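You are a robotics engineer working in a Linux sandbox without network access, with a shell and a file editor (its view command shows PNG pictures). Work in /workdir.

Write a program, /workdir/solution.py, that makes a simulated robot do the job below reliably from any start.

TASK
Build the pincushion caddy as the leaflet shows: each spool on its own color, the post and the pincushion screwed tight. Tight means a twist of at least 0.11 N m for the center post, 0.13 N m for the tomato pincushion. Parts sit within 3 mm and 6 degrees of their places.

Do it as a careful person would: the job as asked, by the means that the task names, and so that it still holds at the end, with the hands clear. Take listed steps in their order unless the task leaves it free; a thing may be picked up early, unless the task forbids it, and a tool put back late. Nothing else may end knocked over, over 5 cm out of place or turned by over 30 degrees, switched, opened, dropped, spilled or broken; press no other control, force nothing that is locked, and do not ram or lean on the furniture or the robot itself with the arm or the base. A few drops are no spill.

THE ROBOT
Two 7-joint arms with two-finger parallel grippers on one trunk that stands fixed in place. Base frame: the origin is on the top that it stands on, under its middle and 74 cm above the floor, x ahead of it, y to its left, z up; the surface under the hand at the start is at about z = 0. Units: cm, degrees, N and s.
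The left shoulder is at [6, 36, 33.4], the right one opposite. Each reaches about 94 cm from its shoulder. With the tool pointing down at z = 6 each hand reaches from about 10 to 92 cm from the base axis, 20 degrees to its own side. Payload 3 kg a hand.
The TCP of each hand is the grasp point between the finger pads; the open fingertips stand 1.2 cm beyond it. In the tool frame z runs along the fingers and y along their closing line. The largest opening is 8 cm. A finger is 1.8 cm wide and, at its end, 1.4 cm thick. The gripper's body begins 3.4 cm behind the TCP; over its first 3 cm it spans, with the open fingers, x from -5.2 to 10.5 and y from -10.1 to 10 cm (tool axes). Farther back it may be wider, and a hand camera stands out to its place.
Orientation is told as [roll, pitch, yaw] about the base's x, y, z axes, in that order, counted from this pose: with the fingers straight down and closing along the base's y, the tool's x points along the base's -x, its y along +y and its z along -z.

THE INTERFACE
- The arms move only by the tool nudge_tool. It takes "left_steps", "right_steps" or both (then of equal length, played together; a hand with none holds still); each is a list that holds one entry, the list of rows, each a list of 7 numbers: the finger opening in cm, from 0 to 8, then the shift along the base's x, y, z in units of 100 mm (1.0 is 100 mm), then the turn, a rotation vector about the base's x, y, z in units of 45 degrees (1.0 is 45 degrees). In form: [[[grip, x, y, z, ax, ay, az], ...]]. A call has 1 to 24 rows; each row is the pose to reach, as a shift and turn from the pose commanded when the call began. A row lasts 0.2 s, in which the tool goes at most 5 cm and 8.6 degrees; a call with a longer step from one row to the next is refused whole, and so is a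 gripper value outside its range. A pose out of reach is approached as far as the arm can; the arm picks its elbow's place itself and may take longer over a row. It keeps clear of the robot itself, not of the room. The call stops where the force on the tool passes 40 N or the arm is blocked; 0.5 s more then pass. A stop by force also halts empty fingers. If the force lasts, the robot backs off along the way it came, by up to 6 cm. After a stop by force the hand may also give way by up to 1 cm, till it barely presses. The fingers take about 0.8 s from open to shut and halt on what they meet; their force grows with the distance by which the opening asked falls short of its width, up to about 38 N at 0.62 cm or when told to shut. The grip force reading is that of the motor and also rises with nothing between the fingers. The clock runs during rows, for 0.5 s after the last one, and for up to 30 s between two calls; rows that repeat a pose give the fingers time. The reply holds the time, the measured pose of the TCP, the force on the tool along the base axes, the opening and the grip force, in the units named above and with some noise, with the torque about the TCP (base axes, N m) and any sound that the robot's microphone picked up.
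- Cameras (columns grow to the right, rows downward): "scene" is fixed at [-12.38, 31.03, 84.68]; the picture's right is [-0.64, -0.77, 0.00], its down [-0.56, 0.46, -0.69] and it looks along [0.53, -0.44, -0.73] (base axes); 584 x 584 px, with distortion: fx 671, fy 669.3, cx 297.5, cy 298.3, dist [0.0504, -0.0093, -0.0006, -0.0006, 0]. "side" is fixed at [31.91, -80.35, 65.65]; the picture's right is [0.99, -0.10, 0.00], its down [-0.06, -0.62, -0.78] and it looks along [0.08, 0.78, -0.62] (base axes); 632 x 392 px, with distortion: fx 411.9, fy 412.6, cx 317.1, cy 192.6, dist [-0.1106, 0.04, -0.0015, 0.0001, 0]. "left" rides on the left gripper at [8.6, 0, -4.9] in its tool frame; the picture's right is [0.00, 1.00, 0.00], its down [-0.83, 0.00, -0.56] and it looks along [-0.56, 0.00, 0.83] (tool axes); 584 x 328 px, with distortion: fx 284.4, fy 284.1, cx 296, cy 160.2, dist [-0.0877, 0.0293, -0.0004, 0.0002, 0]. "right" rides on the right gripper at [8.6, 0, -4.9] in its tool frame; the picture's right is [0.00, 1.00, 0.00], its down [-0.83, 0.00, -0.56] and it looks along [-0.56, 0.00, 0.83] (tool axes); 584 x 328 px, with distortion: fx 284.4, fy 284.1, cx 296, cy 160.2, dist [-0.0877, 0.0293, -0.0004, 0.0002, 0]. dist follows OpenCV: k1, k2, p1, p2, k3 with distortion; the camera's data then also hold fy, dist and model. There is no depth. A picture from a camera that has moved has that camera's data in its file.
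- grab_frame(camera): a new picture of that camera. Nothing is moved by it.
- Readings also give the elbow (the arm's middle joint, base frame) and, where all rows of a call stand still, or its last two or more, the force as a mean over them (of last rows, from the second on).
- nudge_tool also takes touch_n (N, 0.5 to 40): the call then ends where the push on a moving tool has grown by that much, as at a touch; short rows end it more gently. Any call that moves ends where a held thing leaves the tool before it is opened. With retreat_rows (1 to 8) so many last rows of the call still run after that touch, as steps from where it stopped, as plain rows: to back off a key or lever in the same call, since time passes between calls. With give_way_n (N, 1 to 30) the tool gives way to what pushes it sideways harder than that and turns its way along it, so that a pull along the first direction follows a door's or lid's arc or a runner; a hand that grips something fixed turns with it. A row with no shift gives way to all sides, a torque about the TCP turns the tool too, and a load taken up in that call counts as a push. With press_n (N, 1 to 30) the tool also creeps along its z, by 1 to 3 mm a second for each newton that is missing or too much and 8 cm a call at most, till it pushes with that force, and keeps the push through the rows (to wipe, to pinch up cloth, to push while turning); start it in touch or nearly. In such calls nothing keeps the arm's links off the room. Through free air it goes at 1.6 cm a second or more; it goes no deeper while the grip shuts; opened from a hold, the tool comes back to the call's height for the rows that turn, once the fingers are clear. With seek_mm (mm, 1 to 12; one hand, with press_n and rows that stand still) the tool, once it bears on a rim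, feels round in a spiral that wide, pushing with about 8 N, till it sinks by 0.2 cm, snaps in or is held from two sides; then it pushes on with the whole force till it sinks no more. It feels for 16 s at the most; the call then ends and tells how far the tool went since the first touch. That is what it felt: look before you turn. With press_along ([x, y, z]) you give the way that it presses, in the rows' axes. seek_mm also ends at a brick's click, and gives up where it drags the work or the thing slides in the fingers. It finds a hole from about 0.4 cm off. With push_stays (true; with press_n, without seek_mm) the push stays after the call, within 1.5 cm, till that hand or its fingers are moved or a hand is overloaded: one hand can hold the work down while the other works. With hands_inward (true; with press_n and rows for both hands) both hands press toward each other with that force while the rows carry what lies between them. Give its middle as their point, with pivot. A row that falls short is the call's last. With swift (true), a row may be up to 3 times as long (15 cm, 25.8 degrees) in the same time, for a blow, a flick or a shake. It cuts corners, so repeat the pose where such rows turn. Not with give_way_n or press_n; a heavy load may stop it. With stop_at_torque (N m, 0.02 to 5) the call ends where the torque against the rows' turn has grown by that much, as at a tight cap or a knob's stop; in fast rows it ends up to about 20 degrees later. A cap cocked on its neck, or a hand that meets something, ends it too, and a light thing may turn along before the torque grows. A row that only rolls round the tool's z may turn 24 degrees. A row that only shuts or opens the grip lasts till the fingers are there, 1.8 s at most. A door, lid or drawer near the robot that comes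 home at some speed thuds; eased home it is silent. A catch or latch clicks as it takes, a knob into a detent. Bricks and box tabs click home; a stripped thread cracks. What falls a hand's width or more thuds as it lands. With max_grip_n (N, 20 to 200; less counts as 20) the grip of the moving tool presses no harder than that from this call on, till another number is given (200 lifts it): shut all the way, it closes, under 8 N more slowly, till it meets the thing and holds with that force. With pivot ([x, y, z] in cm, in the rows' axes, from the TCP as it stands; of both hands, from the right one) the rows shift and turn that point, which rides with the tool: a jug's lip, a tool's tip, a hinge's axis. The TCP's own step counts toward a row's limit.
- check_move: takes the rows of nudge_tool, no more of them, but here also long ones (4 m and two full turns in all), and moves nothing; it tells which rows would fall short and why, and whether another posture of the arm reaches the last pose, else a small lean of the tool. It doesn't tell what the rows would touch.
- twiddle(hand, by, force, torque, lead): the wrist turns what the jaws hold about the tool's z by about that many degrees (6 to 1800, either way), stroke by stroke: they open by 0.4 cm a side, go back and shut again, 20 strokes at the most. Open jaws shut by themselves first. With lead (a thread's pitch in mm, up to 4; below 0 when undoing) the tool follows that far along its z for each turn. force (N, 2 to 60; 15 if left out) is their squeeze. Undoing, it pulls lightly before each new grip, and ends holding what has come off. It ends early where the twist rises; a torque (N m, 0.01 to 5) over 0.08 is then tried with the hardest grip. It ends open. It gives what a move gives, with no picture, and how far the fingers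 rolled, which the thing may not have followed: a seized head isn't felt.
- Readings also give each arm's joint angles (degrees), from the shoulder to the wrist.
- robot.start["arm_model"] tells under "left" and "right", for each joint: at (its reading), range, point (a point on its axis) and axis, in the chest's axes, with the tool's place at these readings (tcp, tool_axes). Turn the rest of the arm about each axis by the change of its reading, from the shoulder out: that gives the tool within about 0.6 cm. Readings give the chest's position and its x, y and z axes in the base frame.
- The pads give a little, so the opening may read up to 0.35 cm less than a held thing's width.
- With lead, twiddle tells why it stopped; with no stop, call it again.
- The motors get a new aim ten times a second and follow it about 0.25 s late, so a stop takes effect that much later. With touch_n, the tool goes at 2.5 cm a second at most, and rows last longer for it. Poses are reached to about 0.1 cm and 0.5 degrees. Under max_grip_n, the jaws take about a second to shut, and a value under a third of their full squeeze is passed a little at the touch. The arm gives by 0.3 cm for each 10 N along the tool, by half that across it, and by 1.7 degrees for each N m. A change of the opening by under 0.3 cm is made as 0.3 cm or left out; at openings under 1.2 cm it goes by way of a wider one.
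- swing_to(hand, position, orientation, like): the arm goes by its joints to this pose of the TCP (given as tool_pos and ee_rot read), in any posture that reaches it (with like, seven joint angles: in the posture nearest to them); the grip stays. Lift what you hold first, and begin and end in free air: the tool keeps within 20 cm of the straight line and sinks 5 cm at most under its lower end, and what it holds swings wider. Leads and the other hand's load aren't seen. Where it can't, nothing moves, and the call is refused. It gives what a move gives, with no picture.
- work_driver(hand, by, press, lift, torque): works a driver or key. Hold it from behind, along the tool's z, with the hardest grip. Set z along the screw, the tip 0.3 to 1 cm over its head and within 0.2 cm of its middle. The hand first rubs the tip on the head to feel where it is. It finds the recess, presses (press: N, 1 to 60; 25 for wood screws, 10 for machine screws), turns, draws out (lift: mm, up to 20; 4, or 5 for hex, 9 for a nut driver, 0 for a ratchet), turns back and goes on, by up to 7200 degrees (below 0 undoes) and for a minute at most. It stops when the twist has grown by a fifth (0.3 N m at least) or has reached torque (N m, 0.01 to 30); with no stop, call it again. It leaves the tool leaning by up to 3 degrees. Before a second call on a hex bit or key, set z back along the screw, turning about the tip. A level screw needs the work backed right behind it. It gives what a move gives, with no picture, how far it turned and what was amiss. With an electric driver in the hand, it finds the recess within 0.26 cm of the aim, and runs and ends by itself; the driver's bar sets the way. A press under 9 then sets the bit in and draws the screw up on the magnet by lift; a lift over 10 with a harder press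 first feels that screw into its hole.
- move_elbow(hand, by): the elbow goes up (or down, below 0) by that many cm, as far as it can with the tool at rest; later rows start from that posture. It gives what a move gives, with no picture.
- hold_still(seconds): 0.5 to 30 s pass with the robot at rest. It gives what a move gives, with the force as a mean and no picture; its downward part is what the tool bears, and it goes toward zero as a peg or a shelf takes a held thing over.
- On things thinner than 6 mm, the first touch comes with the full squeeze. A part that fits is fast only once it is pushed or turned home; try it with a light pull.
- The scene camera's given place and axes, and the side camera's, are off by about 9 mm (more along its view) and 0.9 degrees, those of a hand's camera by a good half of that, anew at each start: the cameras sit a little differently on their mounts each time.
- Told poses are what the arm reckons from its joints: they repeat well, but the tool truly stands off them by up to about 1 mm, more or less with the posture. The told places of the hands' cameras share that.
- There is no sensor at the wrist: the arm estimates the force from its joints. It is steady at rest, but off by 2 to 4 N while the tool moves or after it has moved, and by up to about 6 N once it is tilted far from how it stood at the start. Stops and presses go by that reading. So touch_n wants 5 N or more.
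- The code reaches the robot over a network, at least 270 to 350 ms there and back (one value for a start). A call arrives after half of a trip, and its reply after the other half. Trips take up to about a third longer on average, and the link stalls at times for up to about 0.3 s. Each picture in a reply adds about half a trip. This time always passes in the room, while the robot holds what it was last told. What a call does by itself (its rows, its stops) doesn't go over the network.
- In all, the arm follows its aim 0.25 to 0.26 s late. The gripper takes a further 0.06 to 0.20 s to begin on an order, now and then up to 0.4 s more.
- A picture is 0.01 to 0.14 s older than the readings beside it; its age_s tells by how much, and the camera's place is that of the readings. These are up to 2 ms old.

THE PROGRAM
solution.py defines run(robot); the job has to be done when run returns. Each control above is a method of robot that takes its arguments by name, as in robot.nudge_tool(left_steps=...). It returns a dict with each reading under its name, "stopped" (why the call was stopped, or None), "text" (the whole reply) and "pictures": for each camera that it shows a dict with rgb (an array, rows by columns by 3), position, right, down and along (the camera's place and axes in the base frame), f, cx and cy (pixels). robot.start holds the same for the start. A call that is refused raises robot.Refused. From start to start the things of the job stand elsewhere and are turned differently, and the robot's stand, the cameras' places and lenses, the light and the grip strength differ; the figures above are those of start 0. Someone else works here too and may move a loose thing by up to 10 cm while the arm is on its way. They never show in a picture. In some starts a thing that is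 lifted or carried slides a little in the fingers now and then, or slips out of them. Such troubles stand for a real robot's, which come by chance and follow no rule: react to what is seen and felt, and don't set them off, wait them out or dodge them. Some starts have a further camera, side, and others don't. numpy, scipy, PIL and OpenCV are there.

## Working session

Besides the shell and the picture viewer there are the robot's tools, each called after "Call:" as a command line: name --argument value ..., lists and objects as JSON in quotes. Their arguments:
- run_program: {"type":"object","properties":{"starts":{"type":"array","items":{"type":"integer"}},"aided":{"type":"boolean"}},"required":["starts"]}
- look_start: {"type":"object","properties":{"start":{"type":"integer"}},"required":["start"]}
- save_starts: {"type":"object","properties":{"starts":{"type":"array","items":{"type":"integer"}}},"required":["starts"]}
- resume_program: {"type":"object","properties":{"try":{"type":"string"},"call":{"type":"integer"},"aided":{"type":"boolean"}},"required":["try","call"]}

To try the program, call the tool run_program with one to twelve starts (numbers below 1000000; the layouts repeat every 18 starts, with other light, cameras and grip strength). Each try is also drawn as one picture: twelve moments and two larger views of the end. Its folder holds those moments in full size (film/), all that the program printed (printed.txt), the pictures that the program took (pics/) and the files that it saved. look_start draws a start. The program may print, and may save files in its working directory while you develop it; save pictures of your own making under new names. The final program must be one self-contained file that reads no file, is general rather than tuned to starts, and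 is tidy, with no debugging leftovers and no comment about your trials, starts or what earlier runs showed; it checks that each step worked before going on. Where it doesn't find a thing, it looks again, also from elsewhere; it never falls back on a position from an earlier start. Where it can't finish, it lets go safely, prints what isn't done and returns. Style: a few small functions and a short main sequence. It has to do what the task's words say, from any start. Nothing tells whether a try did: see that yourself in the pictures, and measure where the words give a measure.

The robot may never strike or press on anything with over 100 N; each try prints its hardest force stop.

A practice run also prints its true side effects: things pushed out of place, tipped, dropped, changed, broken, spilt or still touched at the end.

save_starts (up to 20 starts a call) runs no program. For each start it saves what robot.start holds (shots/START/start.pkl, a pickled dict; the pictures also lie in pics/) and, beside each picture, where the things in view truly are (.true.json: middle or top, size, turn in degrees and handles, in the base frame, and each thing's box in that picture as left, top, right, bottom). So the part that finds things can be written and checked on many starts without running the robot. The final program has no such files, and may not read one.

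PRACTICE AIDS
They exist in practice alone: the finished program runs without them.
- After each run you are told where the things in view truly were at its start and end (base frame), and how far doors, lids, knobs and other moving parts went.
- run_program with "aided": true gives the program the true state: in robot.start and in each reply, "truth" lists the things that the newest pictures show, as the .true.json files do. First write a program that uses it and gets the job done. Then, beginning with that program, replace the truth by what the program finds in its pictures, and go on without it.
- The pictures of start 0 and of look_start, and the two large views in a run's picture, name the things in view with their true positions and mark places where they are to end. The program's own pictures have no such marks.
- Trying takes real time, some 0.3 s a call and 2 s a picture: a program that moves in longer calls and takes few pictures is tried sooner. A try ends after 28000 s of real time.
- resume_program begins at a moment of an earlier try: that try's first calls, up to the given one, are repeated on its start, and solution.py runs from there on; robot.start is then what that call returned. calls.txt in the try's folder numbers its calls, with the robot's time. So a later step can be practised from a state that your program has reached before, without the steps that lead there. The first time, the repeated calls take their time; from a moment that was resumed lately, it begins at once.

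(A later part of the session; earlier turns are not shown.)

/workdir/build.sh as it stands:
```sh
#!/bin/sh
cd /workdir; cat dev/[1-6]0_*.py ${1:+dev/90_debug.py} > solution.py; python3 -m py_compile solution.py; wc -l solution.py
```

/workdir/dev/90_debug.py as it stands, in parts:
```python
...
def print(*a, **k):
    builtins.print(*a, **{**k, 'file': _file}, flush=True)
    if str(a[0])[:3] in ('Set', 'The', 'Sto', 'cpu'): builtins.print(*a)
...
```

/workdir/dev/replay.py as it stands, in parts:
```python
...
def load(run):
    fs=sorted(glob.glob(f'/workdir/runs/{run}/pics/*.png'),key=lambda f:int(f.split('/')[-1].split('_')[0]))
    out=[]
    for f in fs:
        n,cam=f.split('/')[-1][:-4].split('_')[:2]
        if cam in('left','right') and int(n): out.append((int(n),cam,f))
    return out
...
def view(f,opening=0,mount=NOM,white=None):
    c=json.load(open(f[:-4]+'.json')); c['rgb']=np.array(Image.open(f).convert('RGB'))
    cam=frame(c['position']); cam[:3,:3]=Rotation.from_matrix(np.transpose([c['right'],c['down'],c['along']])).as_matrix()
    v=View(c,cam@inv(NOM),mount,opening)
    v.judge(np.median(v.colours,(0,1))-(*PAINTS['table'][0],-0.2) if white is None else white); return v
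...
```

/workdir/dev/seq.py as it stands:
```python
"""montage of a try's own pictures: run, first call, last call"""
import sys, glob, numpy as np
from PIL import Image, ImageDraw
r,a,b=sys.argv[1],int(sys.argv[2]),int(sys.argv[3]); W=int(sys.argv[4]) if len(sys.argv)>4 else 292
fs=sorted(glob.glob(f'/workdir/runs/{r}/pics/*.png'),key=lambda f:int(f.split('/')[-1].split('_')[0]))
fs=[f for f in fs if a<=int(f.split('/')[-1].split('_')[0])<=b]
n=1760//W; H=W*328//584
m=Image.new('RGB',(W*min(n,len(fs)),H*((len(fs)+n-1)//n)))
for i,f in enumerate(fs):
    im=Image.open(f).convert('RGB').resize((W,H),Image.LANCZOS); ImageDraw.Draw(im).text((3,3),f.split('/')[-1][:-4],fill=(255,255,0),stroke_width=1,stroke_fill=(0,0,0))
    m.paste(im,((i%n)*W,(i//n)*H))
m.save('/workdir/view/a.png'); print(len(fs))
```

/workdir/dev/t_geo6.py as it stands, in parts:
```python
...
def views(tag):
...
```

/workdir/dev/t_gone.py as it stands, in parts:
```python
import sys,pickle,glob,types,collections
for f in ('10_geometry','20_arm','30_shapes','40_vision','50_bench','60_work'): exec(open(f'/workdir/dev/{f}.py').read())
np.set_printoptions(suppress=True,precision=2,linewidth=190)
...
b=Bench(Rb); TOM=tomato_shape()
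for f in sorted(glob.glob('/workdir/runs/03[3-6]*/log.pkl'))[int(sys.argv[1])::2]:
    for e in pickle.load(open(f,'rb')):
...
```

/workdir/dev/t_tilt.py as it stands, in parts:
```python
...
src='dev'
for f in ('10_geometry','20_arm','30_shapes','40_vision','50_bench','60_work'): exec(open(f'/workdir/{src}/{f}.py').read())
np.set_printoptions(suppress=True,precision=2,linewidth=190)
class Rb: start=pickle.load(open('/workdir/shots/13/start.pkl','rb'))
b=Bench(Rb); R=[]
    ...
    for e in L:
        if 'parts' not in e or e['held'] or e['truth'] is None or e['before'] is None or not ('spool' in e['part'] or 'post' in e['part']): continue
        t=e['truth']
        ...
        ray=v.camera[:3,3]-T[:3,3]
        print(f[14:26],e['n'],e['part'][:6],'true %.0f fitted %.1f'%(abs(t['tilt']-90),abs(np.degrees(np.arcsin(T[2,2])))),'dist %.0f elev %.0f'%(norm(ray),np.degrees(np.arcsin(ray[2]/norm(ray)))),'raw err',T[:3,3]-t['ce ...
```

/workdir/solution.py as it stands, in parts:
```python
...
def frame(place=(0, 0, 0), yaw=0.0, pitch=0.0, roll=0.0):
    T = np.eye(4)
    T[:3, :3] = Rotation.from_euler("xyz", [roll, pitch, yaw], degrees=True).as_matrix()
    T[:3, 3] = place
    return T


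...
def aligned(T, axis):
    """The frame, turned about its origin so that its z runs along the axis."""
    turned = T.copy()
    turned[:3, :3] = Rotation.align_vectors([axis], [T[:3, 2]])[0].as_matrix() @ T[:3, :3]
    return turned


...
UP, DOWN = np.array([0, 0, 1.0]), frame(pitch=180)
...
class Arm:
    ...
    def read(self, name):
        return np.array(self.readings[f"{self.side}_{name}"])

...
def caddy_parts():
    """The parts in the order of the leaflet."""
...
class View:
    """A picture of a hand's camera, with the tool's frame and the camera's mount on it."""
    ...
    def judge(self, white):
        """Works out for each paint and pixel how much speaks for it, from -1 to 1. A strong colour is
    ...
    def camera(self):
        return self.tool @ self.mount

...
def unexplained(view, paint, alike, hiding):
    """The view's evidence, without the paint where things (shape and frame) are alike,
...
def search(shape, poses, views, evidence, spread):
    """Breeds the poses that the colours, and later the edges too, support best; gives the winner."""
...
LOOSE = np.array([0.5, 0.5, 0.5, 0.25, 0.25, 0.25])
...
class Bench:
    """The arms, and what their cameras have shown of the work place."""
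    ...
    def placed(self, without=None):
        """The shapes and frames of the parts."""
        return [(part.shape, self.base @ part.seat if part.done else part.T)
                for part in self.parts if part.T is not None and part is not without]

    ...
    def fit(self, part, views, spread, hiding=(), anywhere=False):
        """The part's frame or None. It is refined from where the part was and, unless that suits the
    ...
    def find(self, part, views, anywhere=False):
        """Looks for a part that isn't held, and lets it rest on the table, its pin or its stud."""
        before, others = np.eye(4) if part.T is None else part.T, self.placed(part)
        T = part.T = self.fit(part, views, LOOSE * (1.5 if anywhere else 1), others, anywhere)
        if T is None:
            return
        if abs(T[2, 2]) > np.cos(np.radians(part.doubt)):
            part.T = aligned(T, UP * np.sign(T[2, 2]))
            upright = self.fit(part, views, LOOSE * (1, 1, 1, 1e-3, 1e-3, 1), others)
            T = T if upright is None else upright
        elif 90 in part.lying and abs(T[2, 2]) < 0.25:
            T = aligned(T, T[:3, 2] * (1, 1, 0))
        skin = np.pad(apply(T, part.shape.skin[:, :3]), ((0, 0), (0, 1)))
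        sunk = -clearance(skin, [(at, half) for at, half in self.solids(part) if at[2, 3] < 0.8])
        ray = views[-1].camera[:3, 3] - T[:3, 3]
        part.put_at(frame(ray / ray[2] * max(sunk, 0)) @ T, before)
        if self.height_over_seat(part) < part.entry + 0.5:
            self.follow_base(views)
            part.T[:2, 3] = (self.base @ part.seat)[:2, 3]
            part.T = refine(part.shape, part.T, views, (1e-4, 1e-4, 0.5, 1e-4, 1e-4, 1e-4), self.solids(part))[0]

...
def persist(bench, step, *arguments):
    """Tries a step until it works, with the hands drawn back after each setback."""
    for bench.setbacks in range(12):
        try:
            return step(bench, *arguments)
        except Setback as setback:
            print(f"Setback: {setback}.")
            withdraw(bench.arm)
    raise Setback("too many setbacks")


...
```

```bash
cd /workdir; export OMP_NUM_THREADS=1 OPENBLAS_NUM_THREADS=1; sed -i "s/if 'parts' not in e or/if not isinstance(e,dict) or 'parts' not in e or/" dev/t_tilt.py; timeout 550 python3 dev/t_tilt.py > /tmp/tilt.txt; wc -l /tmp/tilt.txt; head -150 /tmp/tilt.txt
```

```text
104 /tmp/tilt.txt
033_start36/ 16 center true 1 fitted 1.0 dist 25 elev 78 raw err [ 0.09  0.06 -0.27] final err [ 0.1  -0.   -0.01]
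033_start36/ 17 center true 1 fitted 0.2 dist 13 elev 87 raw err [ 0.09  0.06 -0.04] final err [ 0.09  0.05 -0.01]
033_start39/ 35 purple true 0 fitted 3.7 dist 24 elev 80 raw err [-0.09  0.1   0.28] final err [0.07 0.05 0.42]
033_start39/ 36 purple true 0 fitted 0.0 dist 13 elev 89 raw err [-0.01  0.01  0.06] final err [-0.02  0.01  0.1 ]
033_start39/ 39 purple true 0 fitted 4.4 dist 21 elev 64 raw err [-0.05  0.07  0.16] final err [-0.03  0.07  0.11]
033_start39/ 41 purple true 0 fitted 1.2 dist 23 elev 41 raw err [ 0.01  0.15 -0.09] final err [ 0.11 -0.03  0.09]
033_start39/ 42 purple true 0 fitted 0.5 dist 14 elev 15 raw err [ 0.01  0.14 -0.01] final err [ 0.21 -0.21  0.09]
033_start39/ 74 pink s true 0 fitted 0.5 dist 22 elev 39 raw err [ 0.09 -0.01  0.04] final err [ 0.14 -0.06  0.1 ]
033_start39/ 75 pink s true 0 fitted 0.1 dist 14 elev 15 raw err [0.12 0.03 0.03] final err [ 0.3  -0.15  0.1 ]
033_start41/ 25 purple true 0 fitted 1.7 dist 25 elev 73 raw err [-0.12 -0.05  0.36] final err [-0.12 -0.05  0.35]
033_start41/ 26 purple true 0 fitted 1.2 dist 14 elev 76 raw err [-0.05 -0.02  0.1 ] final err [-0.05 -0.03  0.1 ]
033_start43/ 16 center true 0 fitted 3.2 dist 22 elev 73 raw err [ 0.07 -0.01 -0.05] final err [ 0.09 -0.01 -0.01]
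033_start43/ 17 center true 0 fitted 1.9 dist 13 elev 56 raw err [ 0.08 -0.01 -0.06] final err [ 0.11 -0.   -0.01]
033_start43/ 27 center true 0 fitted 2.8 dist 22 elev 74 raw err [-0.01  0.02 -0.06] final err [0.01 0.01 0.01]
033_start43/ 28 center true 0 fitted 1.5 dist 12 elev 56 raw err [ 0.03 -0.05  0.01] final err [ 0.03 -0.05  0.01]
033_start43/ 31 center true 0 fitted 2.5 dist 21 elev 67 raw err [ 0.02  0.   -0.12] final err [ 0.02 -0.05 -0.01]
033_start43/ 33 center true 0 fitted 0.1 dist 21 elev 43 raw err [-0.09  0.01 -0.12] final err [ 0.02  0.01 -0.01]
033_start43/ 34 center true 0 fitted 0.1 dist 13 elev 19 raw err [-0.03  0.01 -0.02] final err [ 0.    0.01 -0.01]
033_start43/ 75 pink s true 0 fitted 0.2 dist 21 elev 68 raw err [-0.07 -0.02  0.08] final err [-0.08 -0.02  0.12]
033_start43/ 76 pink s true 0 fitted 0.1 dist 12 elev 49 raw err [-0.08 -0.01  0.03] final err [-0.16 -0.    0.12]
033_start43/ 79 pink s true 0 fitted 0.6 dist 20 elev 66 raw err [-0.03  0.02  0.02] final err [-0.03  0.06  0.1 ]
033_start43/ 81 pink s true 0 fitted 0.5 dist 21 elev 41 raw err [-0.02 -0.02 -0.  ] final err [-0.02  0.1   0.1 ]
033_start43/ 82 pink s true 0 fitted 0.1 dist 14 elev 18 raw err [-0.02 -0.01 -0.  ] final err [-0.03  0.31  0.1 ]
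034_start60/ 32 purple true 0 fitted 0.8 dist 21 elev 42 raw err [-0.1  -0.01 -0.01] final err [-0.1   0.09  0.08]
034_start60/ 33 purple true 0 fitted 0.3 dist 13 elev 16 raw err [-0.09  0.03  0.05] final err [-0.08  0.15  0.08]
034_start60/ 65 blue s true 0 fitted 2.5 dist 30 elev 50 raw err [ 0.06 -0.03  0.09] final err [ 0.07 -0.03  0.1 ]
034_start60/ 66 blue s true 0 fitted 3.6 dist 21 elev 47 raw err [ 0.15 -0.07  0.19] final err [ 0.14 -0.08  0.18]
034_start60/ 67 blue s true 0 fitted 0.1 dist 13 elev 25 raw err [ 0.04 -0.02  0.03] final err [ 0.19 -0.01  0.1 ]
034_start60/ 70 blue s true 0 fitted 0.4 dist 21 elev 65 raw err [-0.02 -0.02 -0.03] final err [-0.07 -0.05  0.09]
034_start60/ 72 blue s true 0 fitted 1.5 dist 22 elev 41 raw err [-0.1   0.08 -0.04] final err [-0.02 -0.05  0.09]
034_start60/ 73 blue s true 0 fitted 0.5 dist 14 elev 14 raw err [-0.07  0.03  0.02] final err [ 0.07 -0.23  0.09]
034_start64/ 15 center true 0 fitted 1.3 dist 30 elev 50 raw err [-0.2  -0.09 -0.27] final err [-0.02  0.02 -0.01]
034_start64/ 24 center true 0 fitted 1.7 dist 23 elev 51 raw err [-0.01  0.01 -0.07] final err [ 0.04  0.01 -0.01]
034_start64/ 25 center true 0 fitted 0.8 dist 15 elev 28 raw err [-0.08  0.01 -0.05] final err [-0.01  0.   -0.01]
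034_start64/ 28 center true 0 fitted 1.3 dist 23 elev 40 raw err [ 0.04 -0.06 -0.04] final err [ 0.04 -0.09 -0.01]
034_start64/ 30 center true 0 fitted 2.1 dist 23 elev 79 raw err [ 0.02 -0.08 -0.14] final err [ 0.02 -0.06 -0.01]
034_start64/ 31 center true 0 fitted 1.9 dist 12 elev 89 raw err [ 0.06 -0.04  0.01] final err [ 0.06 -0.04  0.01]
034_start64/ 50 yellow true 0 fitted 1.8 dist 30 elev 50 raw err [-0.14 -0.03 -0.23] final err [ 0.11 -0.03  0.1 ]
034_start64/ 57 yellow true 0 fitted 0.0 dist 24 elev 77 raw err [-0.03 -0.05 -0.08] final err [ 0.02 -0.05  0.1 ]
034_start64/ 58 yellow true 0 fitted 0.2 dist 12 elev 87 raw err [-0.   -0.05  0.  ] final err [ 0.   -0.05  0.1 ]
034_start64/ 79 blue s true 0 fitted 1.7 dist 25 elev 75 raw err [0.03 0.01 0.05] final err [0.04 0.02 0.1 ]
034_start64/ 80 blue s true 0 fitted 0.4 dist 13 elev 82 raw err [0.02 0.02 0.01] final err [0.03 0.03 0.1 ]
034_start65/ 24 center true 0 fitted 0.3 dist 23 elev 43 raw err [-0.07  0.09 -0.13] final err [-0.03 -0.03 -0.01]
034_start65/ 25 center true 0 fitted 0.5 dist 14 elev 17 raw err [-0.06 -0.07 -0.  ] final err [-0.05 -0.08 -0.  ]
034_start65/ 38 purple true 0 fitted 1.7 dist 30 elev 50 raw err [-0.02  0.09 -0.08] final err [ 0.06 -0.04  0.1 ]
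034_start65/ 45 purple true 0 fitted 2.1 dist 30 elev 50 raw err [-0.    0.09 -0.04] final err [ 0.06 -0.01  0.1 ]
034_start65/ 51 purple true 0 fitted 2.2 dist 30 elev 50 raw err [0.   0.08 0.03] final err [0.03 0.03 0.1 ]
034_start65/ 52 purple true 0 fitted 4.9 dist 26 elev 74 raw err [ 0.2  -0.06  0.48] final err [ 0.19 -0.06  0.44]
034_start65/ 53 purple true 0 fitted 0.4 dist 14 elev 80 raw err [0.08 0.05 0.09] final err [0.08 0.05 0.1 ]
034_start65/ 56 purple true 0 fitted 0.4 dist 22 elev 65 raw err [ 0.02 -0.01  0.  ] final err [ 0.01 -0.09  0.11]
034_start65/ 58 purple true 0 fitted 1.4 dist 23 elev 41 raw err [-0.05  0.13 -0.08] final err [ 0.05 -0.05  0.1 ]
034_start65/ 59 purple true 0 fitted 0.4 dist 15 elev 16 raw err [ 0.02 -0.01  0.01] final err [ 0.17 -0.27  0.1 ]
034_start69/ 24 center true 0 fitted 2.7 dist 22 elev 64 raw err [ 0.13 -0.14 -0.35] final err [ 0.   -0.04 -0.01]
034_start69/ 25 center true 0 fitted 0.3 dist 13 elev 43 raw err [ 0.03  0.01 -0.02] final err [ 0.02  0.02 -0.01]
034_start69/ 28 center true 0 fitted 0.7 dist 22 elev 64 raw err [-0.03 -0.12 -0.17] final err [ 0.01 -0.06 -0.01]
034_start69/ 30 center true 0 fitted 0.3 dist 22 elev 43 raw err [-0.05 -0.1  -0.09] final err [-0.   -0.03 -0.01]
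034_start69/ 48 center true 0 fitted 1.8 dist 22 elev 60 raw err [ 0.07 -0.03 -0.04] final err [ 0.05 -0.01 -0.01]
034_start69/ 49 center true 0 fitted 1.1 dist 13 elev 40 raw err [ 0.07 -0.04  0.02] final err [ 0.08 -0.05  0.01]
034_start69/ 52 center true 0 fitted 0.7 dist 22 elev 65 raw err [ 0.09 -0.03 -0.05] final err [ 0.11 -0.03 -0.01]
034_start69/ 54 center true 0 fitted 2.9 dist 25 elev 79 raw err [ 0.05 -0.05 -0.2 ] final err [ 0.05 -0.01 -0.01]
034_start69/ 55 center true 0 fitted 1.5 dist 13 elev 88 raw err [ 0.06 -0.02  0.03] final err [ 0.06 -0.01  0.03]
034_start69/ 90 purple true 0 fitted 3.9 dist 21 elev 78 raw err [ 0.03 -0.09  0.13] final err [ 0.03 -0.09  0.13]
034_start69/ 91 purple true 0 fitted 0.2 dist 13 elev 63 raw err [ 0.01 -0.04  0.03] final err [ 0.03 -0.04  0.07]
034_start69/ 94 purple true 0 fitted 0.2 dist 20 elev 65 raw err [ 0.01 -0.05 -0.03] final err [ 0.01 -0.1   0.09]
034_start69/ 96 purple true 0 fitted 1.1 dist 21 elev 41 raw err [-0.05 -0.04 -0.04] final err [ 0.1  -0.04  0.09]
034_start69/ 97 purple true 0 fitted 0.0 dist 13 elev 17 raw err [-0.03 -0.03  0.03] final err [ 0.17 -0.04  0.09]
036_start108 16 center true 1 fitted 2.0 dist 26 elev 79 raw err [ 0.01  0.03 -0.19] final err [ 0.01 -0.01 -0.01]
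036_start108 17 center true 1 fitted 1.6 dist 13 elev 89 raw err [ 0.02  0.01 -0.04] final err [ 0.03  0.   -0.01]
036_start113 25 purple true 0 fitted 0.7 dist 22 elev 41 raw err [ 0.03 -0.06  0.03] final err [ 0.02 -0.1   0.07]
036_start113 26 purple true 0 fitted 0.3 dist 14 elev 15 raw err [ 0.02 -0.03  0.04] final err [-0.01 -0.13  0.07]
036_start121 25 purple true 0 fitted 0.6 dist 22 elev 40 raw err [-0.    0.05  0.1 ] final err [-0.    0.06  0.11]
036_start121 26 purple true 0 fitted 0.1 dist 14 elev 15 raw err [-0.03 -0.03  0.03] final err [-0.04  0.25  0.1 ]
036_start121 54 yellow true 15 fitted 14.4 dist 22 elev 50 raw err [ 0.03 -0.05  0.06] final err [-0.12 -0.11  0.26]
036_start121 55 yellow true 15 fitted 5.6 dist 14 elev 14 raw err [0.09 0.15 0.33] final err [-1.57 -0.36  0.24]
036_start121 62 yellow true 0 fitted 0.1 dist 21 elev 67 raw err [ 0.05 -0.06  0.06] final err [ 0.04 -0.05  0.1 ]
036_start121 63 yellow true 0 fitted 0.2 dist 12 elev 49 raw err [ 0.03 -0.07  0.06] final err [-0.01 -0.06  0.1 ]
036_start121 66 yellow true 0 fitted 0.1 dist 21 elev 67 raw err [ 0.01 -0.06  0.03] final err [-0.   -0.08  0.1 ]
036_start121 68 yellow true 0 fitted 0.0 dist 22 elev 41 raw err [-0.01 -0.05 -0.02] final err [0.06 0.07 0.1 ]
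036_start121 69 yellow true 0 fitted 0.4 dist 14 elev 16 raw err [-0.01  0.01  0.03] final err [0.12 0.23 0.1 ]
036_start121 86 pink s true 0 fitted 0.0 dist 22 elev 39 raw err [ 0.05 -0.01  0.02] final err [0.08 0.08 0.1 ]
036_start121 87 pink s true 0 fitted 0.4 dist 14 elev 15 raw err [ 0.02 -0.06  0.02] final err [0.1  0.24 0.1 ]
036_start124 25 purple true 0 fitted 0.4 dist 22 elev 41 raw err [-0.05  0.04  0.04] final err [-0.04  0.1   0.09]
036_start124 26 purple true 0 fitted 0.1 dist 14 elev 17 raw err [-0.01  0.03  0.06] final err [-0.    0.11  0.09]
036_start124 43 pink s true 0 fitted 0.6 dist 22 elev 65 raw err [0.12 0.07 0.29] final err [0.16 0.07 0.34]
036_start124 44 pink s true 0 fitted 0.3 dist 14 elev 46 raw err [0.04 0.05 0.06] final err [0.07 0.05 0.1 ]
036_start124 47 pink s true 0 fitted 0.1 dist 22 elev 66 raw err [0.07 0.04 0.14] final err [0.08 0.04 0.14]
036_start124 49 pink s true 0 fitted 0.8 dist 22 elev 42 raw err [ 0.06 -0.08 -0.06] final err [0.06 0.09 0.09]
036_start124 50 pink s true 0 fitted 0.2 dist 14 elev 17 raw err [ 0.06 -0.11 -0.02] final err [0.06 0.28 0.09]
036_start125 41 purple true 0 fitted 0.9 dist 21 elev 39 raw err [-0.01  0.13 -0.  ] final err [-0.01  0.01  0.1 ]
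036_start125 42 purple true 0 fitted 0.8 dist 13 elev 13 raw err [-0.04  0.04  0.07] final err [-0.03 -0.07  0.1 ]
036_start125 64 blue s true 0 fitted 6.1 dist 31 elev 50 raw err [-0.4   0.32 -0.22] final err [-0.24  0.08  0.1 ]
036_start125 68 blue s true 0 fitted 8.2 dist 31 elev 50 raw err [-0.41  0.22 -0.21] final err [-0.27 -0.    0.1 ]
036_start125 72 blue s true 0 fitted 5.3 dist 31 elev 50 raw err [-0.37  0.28 -0.24] final err [-0.2   0.04  0.1 ]
036_start125 76 blue s true 0 fitted 9.3 dist 30 elev 50 raw err [-0.42  0.24 -0.19] final err [-0.27  0.03  0.1 ]
036_start125 80 blue s true 0 fitted 7.4 dist 31 elev 50 raw err [-0.43  0.3  -0.25] final err [-0.29  0.04  0.1 ]
036_start125 84 blue s true 0 fitted 6.8 dist 31 elev 50 raw err [-0.41  0.29 -0.23] final err [-0.28  0.04  0.1 ]
036_start125 88 blue s true 0 fitted 5.2 dist 30 elev 50 raw err [-0.35  0.26 -0.19] final err [-0.23  0.04  0.1 ]
036_start125 89 blue s true 0 fitted 6.9 dist 25 elev 73 raw err [-0.37  0.11 -0.31] final err [-0.28  0.07  0.1 ]
036_start125 90 blue s true 0 fitted 0.0 dist 12 elev 76 raw err [-0.14  0.12 -0.04] final err [-0.12  0.09  0.1 ]
036_start125 93 blue s true 0 fitted 9.2 dist 24 elev 73 raw err [-0.17  0.31 -0.38] final err [-0.1   0.2   0.03]
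036_start125 95 blue s true 0 fitted 1.0 dist 21 elev 39 raw err [-0.02  0.18 -0.07] final err [ 0.09 -0.    0.1 ]
036_start125 96 blue s true 0 fitted 0.5 dist 13 elev 13 raw err [-0.03  0.13  0.01] final err [ 0.17 -0.21  0.1 ]
036_start125 106 blue s true 0 fitted 1.0 dist 21 elev 40 raw err [-0.11  0.02 -0.03] final err [ 0.01 -0.08  0.1 ]
036_start125 107 blue s true 0 fitted 0.2 dist 14 elev 16 raw err [-0.05  0.01  0.03] final err [ 0.15 -0.13  0.1 ]
```

```bash
cd /workdir; python3 - <<'EOF'
import sys; sys.path.insert(0,'dev'); from ed import *
sub(B,"elif 90 in part.lying and abs(T[2, 2]) < 0.25:","elif 90 in part.lying and abs(T[2, 2]) < 0.12:")
sub(B,"""        ray = views[-1].camera[:3, 3] - T[:3, 3]
""","""        ray = views[-1].camera[:3, 3] - T[:3, 3]
        ray[2] = max(ray[2], norm(ray[:2]))
""")
sub(W,"for bench.setbacks in range(12):","for bench.setbacks in range(18):")
EOF
./build.sh; diff solution.py dev/solution_043.py; sed -n 462,468p runs/043_start164/calls.txt
```

```text
1339 solution.py
920c920
<         elif 90 in part.lying and abs(T[2, 2]) < 0.12:
---
>         elif 90 in part.lying and abs(T[2, 2]) < 0.25:
925d924
<         ray[2] = max(ray[2], norm(ray[:2]))
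1302c1301
<     for bench.setbacks in range(18):
---
>     for bench.setbacks in range(12):
462 1143.5 s swing_to
463 1145.6 s swing_to
464 1147.6 s swing_to
465 1149.6 s swing_to
466 1150.9 s hold_still
467 1151.2 s grab_frame
468 1153.6 s swing_to
```

Call:
resume_program --try "043_start164" --call 466

```text
start 164: the program crashed; ended at 1151 s after 0 calls; force stops 0; side effects: none; picture: runs/044_start164/film.png
truly, at the start (base frame, cm): silk spool middle [33.4, 24.2, 3.2], turned -21.0 degrees; silk spool middle [19.7, 21.4, 3.2], turned 56.0 degrees; silk spool middle [10.9, 20.0, 1.4], turned 82.0 degrees; silk spool middle [36.5, 31.1, 3.2], turned 47.0 degrees; petal plate middle [32.0, -13.0, 2.5], turned -90.0 degrees; center post middle [34.8, -20.1, 4.2], turned -29.0 degrees; tomato pincushion middle [16.1, -14.3, 3.1], turned 95.0 degrees; caddy leaflet middle [53.4, 10.0, 13.3], turned -83.0 degrees; caddy parts board middle [27.0, -13.5, 1.1], turned -90.0 degrees; caddy spool board middle [27.0, 25.5, 0.5], turned -90.0 degrees; caddy base middle [27.0, 6.0, 3.8], turned -90.0 degrees; caddy cutting mat middle [27.0, 6.0, 0.2], turned -90.0 degrees
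truly, at the end (base frame, cm): silk spool middle [33.4, 24.2, 3.2], turned -21.0 degrees; silk spool middle [29.8, 8.8, 3.8], turned -4.0 degrees; silk spool middle [17.1, 14.4, 2.1], turned -149.0 degrees; silk spool middle [36.5, 31.1, 3.2], turned 47.0 degrees; petal plate middle [32.0, -13.0, 2.5], turned -90.0 degrees; center post middle [27.0, 5.9, 4.9], turned -17.0 degrees; tomato pincushion middle [16.1, -14.3, 3.1], turned 95.0 degrees; caddy spool board middle [27.0, 25.5, 0.5], turned -90.0 degrees; caddy base middle [27.0, 5.9, 3.8], turned -90.0 degrees; caddy cutting mat middle [27.0, 5.9, 0.2], turned -90.0 degrees; caddy leaflet middle [53.4, 10.0, 13.3], turned -83.0 degrees; caddy parts board middle [27.0, -13.5, 1.1], turned -90.0 degrees
Traceback (most recent call last):
  File "solution.py", line 1329, in run
    bench = Bench(robot)
  File "solution.py", line 769, in __init__
    self.arms = left, right = [Arm(robot, side, readings) for side in ("left", "right")]
                               ~~~^^^^^^^^^^^^^^^^^^^^^^^
  File "solution.py", line 123, in __init__
    picture = robot.start["pictures"][side]
              ~~~~~~~~~~~~~~~~~~~~~~~^^^^^^
KeyError: 'left'
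```

Call:
save_starts --starts '[164]'

```text
shots/164: start.pkl, pics/000_scene.true.json, pics/000_right.true.json, pics/000_left.true.json, pics/000_side.true.json
```

```bash
cd /workdir; cp solution.py dev/solution_045.py; python3 - <<'EOF'
import pickle,json,numpy as np
s=pickle.load(open('shots/164/start.pkl','rb'))
keep=json.dumps({k:s[k] for k in ('arm_model','chest position','chest axes')},default=lambda o:np.asarray(o).tolist())
open('solution.py','a').write(f'''

_run = run
def run(robot):
    import json
    for k, v in json.loads({keep!r}).items(): robot.start.setdefault(k, v)
    robot.start["pictures"] = {{s: robot.grab_frame(camera=s)["pictures"][s] for s in ("left", "right")}}
    _run(robot)
''')
EOF
tail -8 solution.py | cut -c1-200
```

```text
_run = run
def run(robot):
    import json
    for k, v in json.loads('{"arm_model": {"left": {"at": [-2.67, -4.26, -0.72, 135.87, -0.09, 48.37, -3.32], "range": [[-164.0, 164.0], [-99.0, 99.0], [-164.0, 164.0], [6.0, 174.0], [-164.0, 164.0], 
    robot.start["pictures"] = {s: robot.grab_frame(camera=s)["pictures"][s] for s in ("left", "right")}
    _run(robot)
```

Call:
resume_program --try "043_start164" --call 466

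```text
start 164: the program ran to its end; ended at 2563 s after 471 calls; force stops 0; side effects: none; picture: runs/046_start164/film.png
truly, at the start (base frame, cm): silk spool middle [33.4, 24.2, 3.2], turned -21.0 degrees; silk spool middle [19.7, 21.4, 3.2], turned 56.0 degrees; silk spool middle [10.9, 20.0, 1.4], turned 82.0 degrees; silk spool middle [36.5, 31.1, 3.2], turned 47.0 degrees; petal plate middle [32.0, -13.0, 2.5], turned -90.0 degrees; center post middle [34.8, -20.1, 4.2], turned -29.0 degrees; tomato pincushion middle [16.1, -14.3, 3.1], turned 95.0 degrees; caddy leaflet middle [53.4, 10.0, 13.3], turned -83.0 degrees; caddy parts board middle [27.0, -13.5, 1.1], turned -90.0 degrees; caddy spool board middle [27.0, 25.5, 0.5], turned -90.0 degrees; caddy base middle [27.0, 6.0, 3.8], turned -90.0 degrees; caddy cutting mat middle [27.0, 6.0, 0.2], turned -90.0 degrees
truly, at the end (base frame, cm): silk spool middle [33.4, 24.2, 3.2], turned -21.0 degrees; silk spool middle [29.8, 8.8, 3.8], turned -4.0 degrees; silk spool middle [15.3, 15.4, 2.6], turned -123.0 degrees; silk spool middle [36.5, 31.1, 3.2], turned 47.0 degrees; petal plate middle [32.0, -13.0, 2.5], turned -90.0 degrees; center post middle [27.0, 5.9, 4.9], turned -22.0 degrees; tomato pincushion middle [16.1, -14.3, 3.1], turned 95.0 degrees
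The center post is tight at 0.20 N m.
Setback: the yellow spool slipped out.
Setback: the yellow spool isn't where it was.
Setback: the yellow spool isn't where it was.
Setback: the yellow spool isn't where it was.
Setback: the yellow spool isn't where it was.
Setback: the yellow spool isn't where it was.
Setback: the yellow spool isn't where it was.
Setback: the yellow spool isn't where it was.
Setback: the yellow spool isn't where it was.
Setback: the yellow spool isn't where it was.
Setback: the yellow spool isn't where it was.
Setback: the yellow spool isn't where it was.
Setback: the yellow spool isn't where it was.
Setback: the yellow spool isn't where it was.
Setback: the yellow spool isn't where it was.
Setback: the yellow spool isn't where it was.
Setback: the yellow spool isn't where it was.
Setback: the yellow spool isn't where it was.
Stopped: too many setbacks. Not done: yellow spool, pink spool, blue spool, petal plate, pincushion
```

```bash
cd /workdir; cp dev/solution_043.py /tmp/s43.py; ls runs/046_start164/pics | grep png | tr '\n' ' '; grep -c . runs/046_start164/calls.txt; python3 dev/seq.py 046_start164 100 330 292
```

```text
1001_right.png 519_left.png 520_right.png 531_left.png 534_left.png 538_left.png 541_left.png 544_left.png 550_left.png 554_left.png 557_left.png 560_left.png 567_right.png 570_right.png 575_right.png 578_right.png 581_right.png 586_right.png 589_right.png 592_right.png 595_right.png 601_right.png 604_right.png 625_right.png 629_right.png 634_right.png 639_right.png 643_right.png 649_right.png 658_right.png 661_right.png 664_right.png 668_right.png 672_right.png 679_right.png 682_right.png 685_right.png 689_right.png 692_right.png 700_right.png 703_right.png 706_right.png 710_right.png 713_right.png 720_right.png 723_right.png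 726_right.png 732_right.png 738_right.png 741_right.png 744_right.png 749_right.png 752_right.png 761_right.png 764_right.png 767_right.png 772_right.png 775_right.png 783_right.png 786_right.png 789_right.png 794_right.png 797_right.png 804_right.png 807_right.png 810_right.png 814_right.png 817_right.png 824_right.png 828_right.png 831_right.png 835_right.png 840_right.png 843_right.png 846_right.png 850_right.png 855_right.png 858_right.png 862_right.png 866_right.png 869_right.png 876_right.png 879_right.png 882_right.png 888_right.png 891_right.png 900_right.png 903_right.png 906_right.png 910_right.png 913_right.png 920_right.png 923_right.png 926_right.png 932_right.png 935_right.png 943_right.png 946_right.png 949_right.png 953_right.png 956_right.png 963_right.png 966_right.png 969_right.png 977_right.png 980_right.png 990_right.png 993_right.png 996_right.png 937Traceback (most recent call last):
    fh = fp.fileno()
         ^^^^^^^^^
AttributeError: '_idat' object has no attribute 'fileno'

During handling of the above exception, another exception occurred:

Traceback (most recent call last):
  File "/workdir/dev/seq.py", line 12, in <module>
    m.save('/workdir/view/a.png'); print(len(fs))
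    ~~~~~~^^^^^^^^^^^^^^^^^^^^^^^
ValueError: cannot write empty image
```

```bash
cd /workdir; python3 dev/seq.py 046_start164 620 870 292
```

```text
58
```

View /workdir/view/a.png

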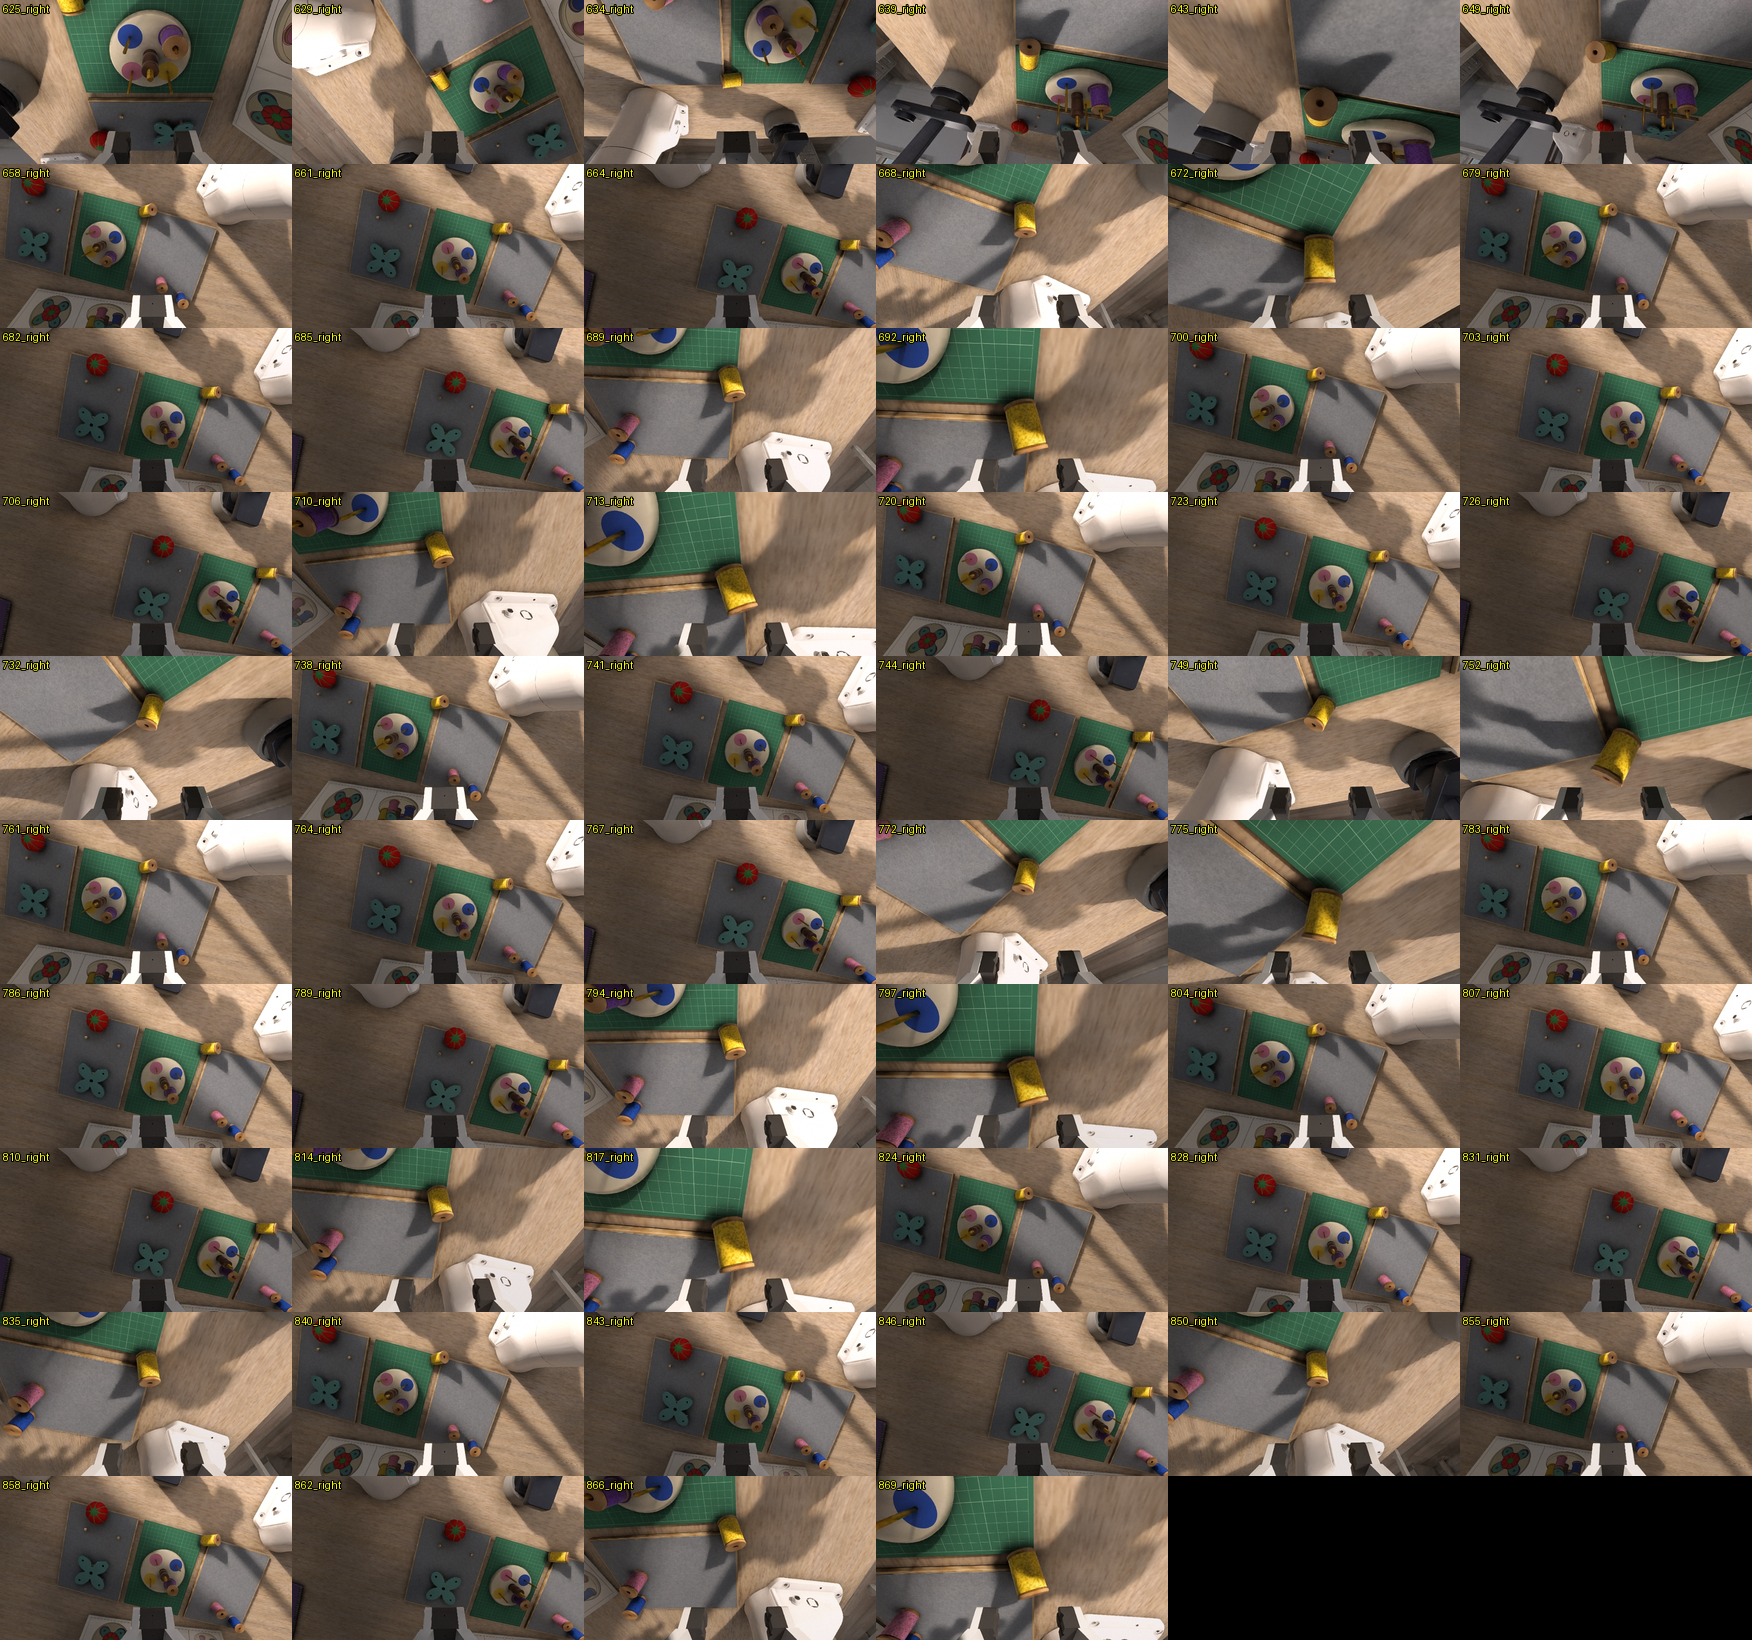

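```bash
cd /workdir; cp dev/solution_045.py solution.py; export OMP_NUM_THREADS=1 OPENBLAS_NUM_THREADS=1; cat > dev/t_164b.py <<'EOF'
import sys,pickle; sys.path.insert(0,'/workdir/dev')
from replay import *
run='046_start164'; pics=load(run)
cal=pickle.load(open('/tmp/cal164.pkl','rb'))
def F(n,o=0):
    k,c,f=[p for p in pics if p[0]==n][0]; return view(f,o,cal[c][1],cal[c][2])
sp=caddy_parts()[2]
def tl(T): return np.degrees(np.arccos(abs(T[2,2])))
vs=[F(n,4.3) for n in (668,672,689,692,749,752)]; ev=[unexplained(v,'yellow',[],[]) for v in vs]
T=search(sp.shape,np.array([frame((15.3,15.4,2.6),y,t) for y in range(0,360,10) for t in (20,40,60)]),vs,ev,LOOSE)
T,ft=refine(sp.shape,T,vs,LOOSE*sp.freedom); print(T[:3,3],tl(T),ft)
for ns in ((658,661,664),(668,),(672,),(679,682,685),(689,),(692,),(710,),(713,),(732,),(749,),(752,),(835,)):
    vs=[F(n,4.3*(len(ns)==1)) for n in ns]; ev=[unexplained(v,'yellow',[],[]) for v in vs]
    out=f'{ns} '
    for start,sp_ in ((T,LOOSE),(aligned(T,UP*np.sign(T[2,2])),LOOSE*(1,1,1,1e-3,1e-3,1))):
        for k in range(2):
            U=search(sp.shape,start[None],vs,ev,sp_) if k else start
            U,ft=refine(sp.shape,U,vs,sp_*sp.freedom); sh=colour_share(sp.shape,U,vs,ev)
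            out+='| tilt %.0f fit %.2f share %.2f q %.2f '%(tl(U),ft,sh,ft+sh/2)
    print(out)
EOF
python3 dev/t_164b.py
cat > dev/t_up.py <<'EOF'
# standing parts: how much better the free fit is than the upright one
import sys,pickle,glob
for f in ('10_geometry','20_arm','30_shapes','40_vision','50_bench','60_work'): exec(open(f'/workdir/dev/{f}.py').read())
np.set_printoptions(suppress=True,precision=2,linewidth=190)
class Rb: start=pickle.load(open('/workdir/shots/13/start.pkl','rb'))
b=Bench(Rb); Q=[]
_r,_c=refine,colour_share
def refine(*a,**k): r=_r(*a,**k); Q.append([r[0],r[1]]); return r
def colour_share(*a): r=_c(*a); Q[-1].append(r); return r
def q(T): return 0 if T is None else [f+s/2 for U,f,s in Q if U is T][0]
for f in sorted(glob.glob('/workdir/runs/03[3-6]*/log.pkl'))[int(sys.argv[1])::2]:
    for e in pickle.load(open(f,'rb')):
        if not isinstance(e,dict) or 'parts' not in e or e['held'] or e['truth'] is None or e['before'] is None: continue
        t=e['truth']
        if min(t['tilt'],180-t['tilt'])>45 or norm(e['before'][:3,3]-t['centre'])>1.5 or 'pinc' in e['part']: continue
        b.base,b.leaflet=e['base'],e['leaflet']
        for p,(T,d,s) in zip(b.parts,e['parts']): p.T,p.done,p.seat=T,d,s
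        part=[p for p in b.parts if p.name==e['part']][0]; part.T=e['before']; Q.clear()
        v=View(e['pic'],e['tool'],e['mount'],e['opening']); v.judge(e['white'])
        T=b.fit(part,[v],LOOSE,b.placed(part))
        if T is None: print(f[14:26],e['n'],e['part'],'NONE'); continue
        part.T=aligned(T,UP*np.sign(T[2,2])); U=b.fit(part,[v],LOOSE*(1,1,1,1e-3,1e-3,1),b.placed(part))
        print(f[14:26],e['n'],e['part'][:6].replace(' ','_'),'true %.0f fitted %.1f'%(t['tilt'],np.degrees(np.arccos(abs(T[2,2])))),'dist %.0f'%norm(v.camera[:3,3]-T[:3,3]),'q %.2f up %.2f diff %.2f'%(q(T),q(U),q(T)-q(U)),flush=True)
EOF
(timeout 420 python3 dev/t_up.py 0 > /tmp/up0.txt &  timeout 420 python3 dev/t_up.py 1 > /tmp/up1.txt; wait); cat /tmp/up[01].txt | wc -l; cat /tmp/up[01].txt | sort -k15 -n -r | head -20; echo;  cat /tmp/up[01].txt | sort -k7 -n -r | head -20
```

```text
[15.32 15.48  2.66] 38.270048445866756 0.7657023827061328
(658, 661, 664) | tilt 38 fit 0.85 share 0.62 q 1.16 | tilt 38 fit 0.85 share 0.72 q 1.21 | tilt 0 fit 0.31 share -0.09 q 0.26 | tilt 0 fit 0.43 share 0.33 q 0.60 
(668,) | tilt 38 fit 0.92 share 0.78 q 1.31 | tilt 38 fit 0.91 share 0.74 q 1.28 | tilt 0 fit 0.31 share 0.06 q 0.34 | tilt 0 fit 0.33 share 0.10 q 0.39 
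(672,) | tilt 40 fit 0.80 share 0.82 q 1.21 | tilt 40 fit 0.79 share 0.82 q 1.20 | tilt 0 fit 0.20 share 0.13 q 0.26 | tilt 0 fit 0.24 share 0.09 q 0.28 
(679, 682, 685) | tilt 38 fit 0.86 share 0.69 q 1.21 | tilt 38 fit 0.87 share 0.68 q 1.21 | tilt 0 fit 0.37 share -0.01 q 0.36 | tilt 0 fit 0.41 share 0.30 q 0.56 
(689,) | tilt 38 fit 0.94 share 0.76 q 1.32 | tilt 38 fit 0.94 share 0.77 q 1.32 | tilt 0 fit 0.35 share 0.19 q 0.45 | tilt 0 fit 0.36 share 0.26 q 0.49 
(692,) | tilt 39 fit 0.83 share 0.80 q 1.23 | tilt 39 fit 0.84 share 0.82 q 1.25 | tilt 0 fit 0.24 share 0.17 q 0.33 | tilt 0 fit 0.22 share 0.09 q 0.27 
(710,) | tilt 38 fit 0.89 share 0.83 q 1.30 | tilt 38 fit 0.91 share 0.83 q 1.33 | tilt 0 fit 0.31 share 0.15 q 0.39 | tilt 0 fit 0.26 share 0.24 q 0.38 
(713,) | tilt 38 fit 0.88 share 0.80 q 1.28 | tilt 38 fit 0.89 share 0.80 q 1.28 | tilt 0 fit 0.21 share 0.23 q 0.32 | tilt 0 fit 0.21 share 0.22 q 0.32 
(732,) | tilt 38 fit 0.95 share 0.83 q 1.36 | tilt 38 fit 0.95 share 0.82 q 1.36 | tilt 0 fit 0.24 share 0.09 q 0.29 | tilt 0 fit 0.29 share 0.40 q 0.48 
(749,) | tilt 38 fit 0.94 share 0.78 q 1.33 | tilt 38 fit 0.94 share 0.79 q 1.34 | tilt 0 fit 0.16 share 0.10 q 0.20 | tilt 0 fit 0.29 share 0.40 q 0.49 
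(752,) | tilt 38 fit 0.78 share 0.88 q 1.22 | tilt 38 fit 0.78 share 0.83 q 1.20 | tilt 0 fit 0.12 share 0.23 q 0.24 | tilt 0 fit 0.18 share 0.25 q 0.31 
(835,) | tilt 38 fit 0.90 share 0.81 q 1.30 | tilt 38 fit 0.91 share 0.79 q 1.30 | tilt 0 fit 0.38 share 0.06 q 0.41 | tilt 0 fit 0.38 share 0.07 q 0.42 
360
034_start60/ 89 petal_ true 12 fitted 12.1 dist 13 q 1.43 up 0.00 diff 1.43
034_start65/ 93 petal_ true 168 fitted 12.1 dist 14 q 1.13 up 0.00 diff 1.13
033_start36/ 60 petal_ true 6 fitted 6.0 dist 13 q 1.16 up 0.59 diff 0.57
034_start60/ 88 petal_ true 12 fitted 12.2 dist 21 q 1.37 up 0.86 diff 0.51
033_start36/ 59 petal_ true 6 fitted 6.5 dist 21 q 1.32 up 0.90 diff 0.42
034_start65/ 92 petal_ true 168 fitted 11.5 dist 22 q 1.29 up 0.88 diff 0.41
034_start65/ 62 purple true 180 fitted 14.5 dist 26 q 1.30 up 1.09 diff 0.21
036_start125 45 purple true 180 fitted 14.3 dist 23 q 1.39 up 1.24 diff 0.15
036_start124 29 purple true 180 fitted 15.0 dist 24 q 1.33 up 1.17 diff 0.15
036_start125 110 blue_s true 180 fitted 13.8 dist 23 q 1.26 up 1.12 diff 0.14
036_start113 21 center true 0 fitted 0.6 dist 18 q 1.14 up 1.04 diff 0.11
033_start43/ 37 center true 0 fitted 0.8 dist 24 q 1.03 up 0.92 diff 0.11
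033_start41/ 23 center true 0 fitted 0.5 dist 18 q 1.18 up 1.07 diff 0.11
036_start125 116 blue_s true 180 fitted 1.0 dist 18 q 1.15 up 1.05 diff 0.10
034_start69/ 59 center true 0 fitted 0.3 dist 19 q 1.28 up 1.19 diff 0.09
033_start43/ 46 center true 0 fitted 0.4 dist 18 q 1.21 up 1.12 diff 0.09
036_start121 98 pink_s true 0 fitted 0.2 dist 14 q 1.11 up 1.03 diff 0.08
036_start111 24 purple true 0 fitted 1.1 dist 30 q 1.28 up 1.20 diff 0.08
036_start121 90 pink_s true 0 fitted 0.6 dist 24 q 1.38 up 1.31 diff 0.07
033_start36/ 35 purple true 0 fitted 0.1 dist 19 q 1.19 up 1.12 diff 0.07

036_start124 29 purple true 180 fitted 15.0 dist 24 q 1.33 up 1.17 diff 0.15
034_start65/ 62 purple true 180 fitted 14.5 dist 26 q 1.30 up 1.09 diff 0.21
036_start125 45 purple true 180 fitted 14.3 dist 23 q 1.39 up 1.24 diff 0.15
036_start125 110 blue_s true 180 fitted 13.8 dist 23 q 1.26 up 1.12 diff 0.14
034_start60/ 88 petal_ true 12 fitted 12.2 dist 21 q 1.37 up 0.86 diff 0.51
034_start65/ 93 petal_ true 168 fitted 12.1 dist 14 q 1.13 up 0.00 diff 1.13
034_start60/ 89 petal_ true 12 fitted 12.1 dist 13 q 1.43 up 0.00 diff 1.43
034_start60/ 48 yellow true 0 fitted 11.9 dist 23 q 1.22 up 1.20 diff 0.02
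034_start65/ 92 petal_ true 168 fitted 11.5 dist 22 q 1.29 up 0.88 diff 0.41
033_start36/ 59 petal_ true 6 fitted 6.5 dist 21 q 1.32 up 0.90 diff 0.42
033_start36/ 60 petal_ true 6 fitted 6.0 dist 13 q 1.16 up 0.59 diff 0.57
036_start108 53 blue_s true 0 fitted 4.7 dist 20 q 0.94 up 1.00 diff -0.06
034_start65/ 86 blue_s true 0 fitted 4.5 dist 20 q 0.91 up 0.96 diff -0.04
034_start60/ 82 blue_s true 0 fitted 4.5 dist 19 q 1.00 up 1.08 diff -0.08
036_start111 53 blue_s true 0 fitted 4.4 dist 18 q 0.87 up 0.87 diff 0.01
033_start39/ 90 blue_s true 0 fitted 4.3 dist 19 q 0.88 up 0.90 diff -0.02
033_start36/ 53 blue_s true 0 fitted 4.1 dist 19 q 1.07 up 1.06 diff 0.01
034_start65/ 68 purple true 180 fitted 3.6 dist 20 q 0.94 up 1.09 diff -0.14
033_start43/ 103 blue_s true 0 fitted 3.4 dist 19 q 0.91 up 0.94 diff -0.03
034_start60/ 44 yellow true 0 fitted 3.3 dist 25 q 1.03 up 1.07 diff -0.04
```

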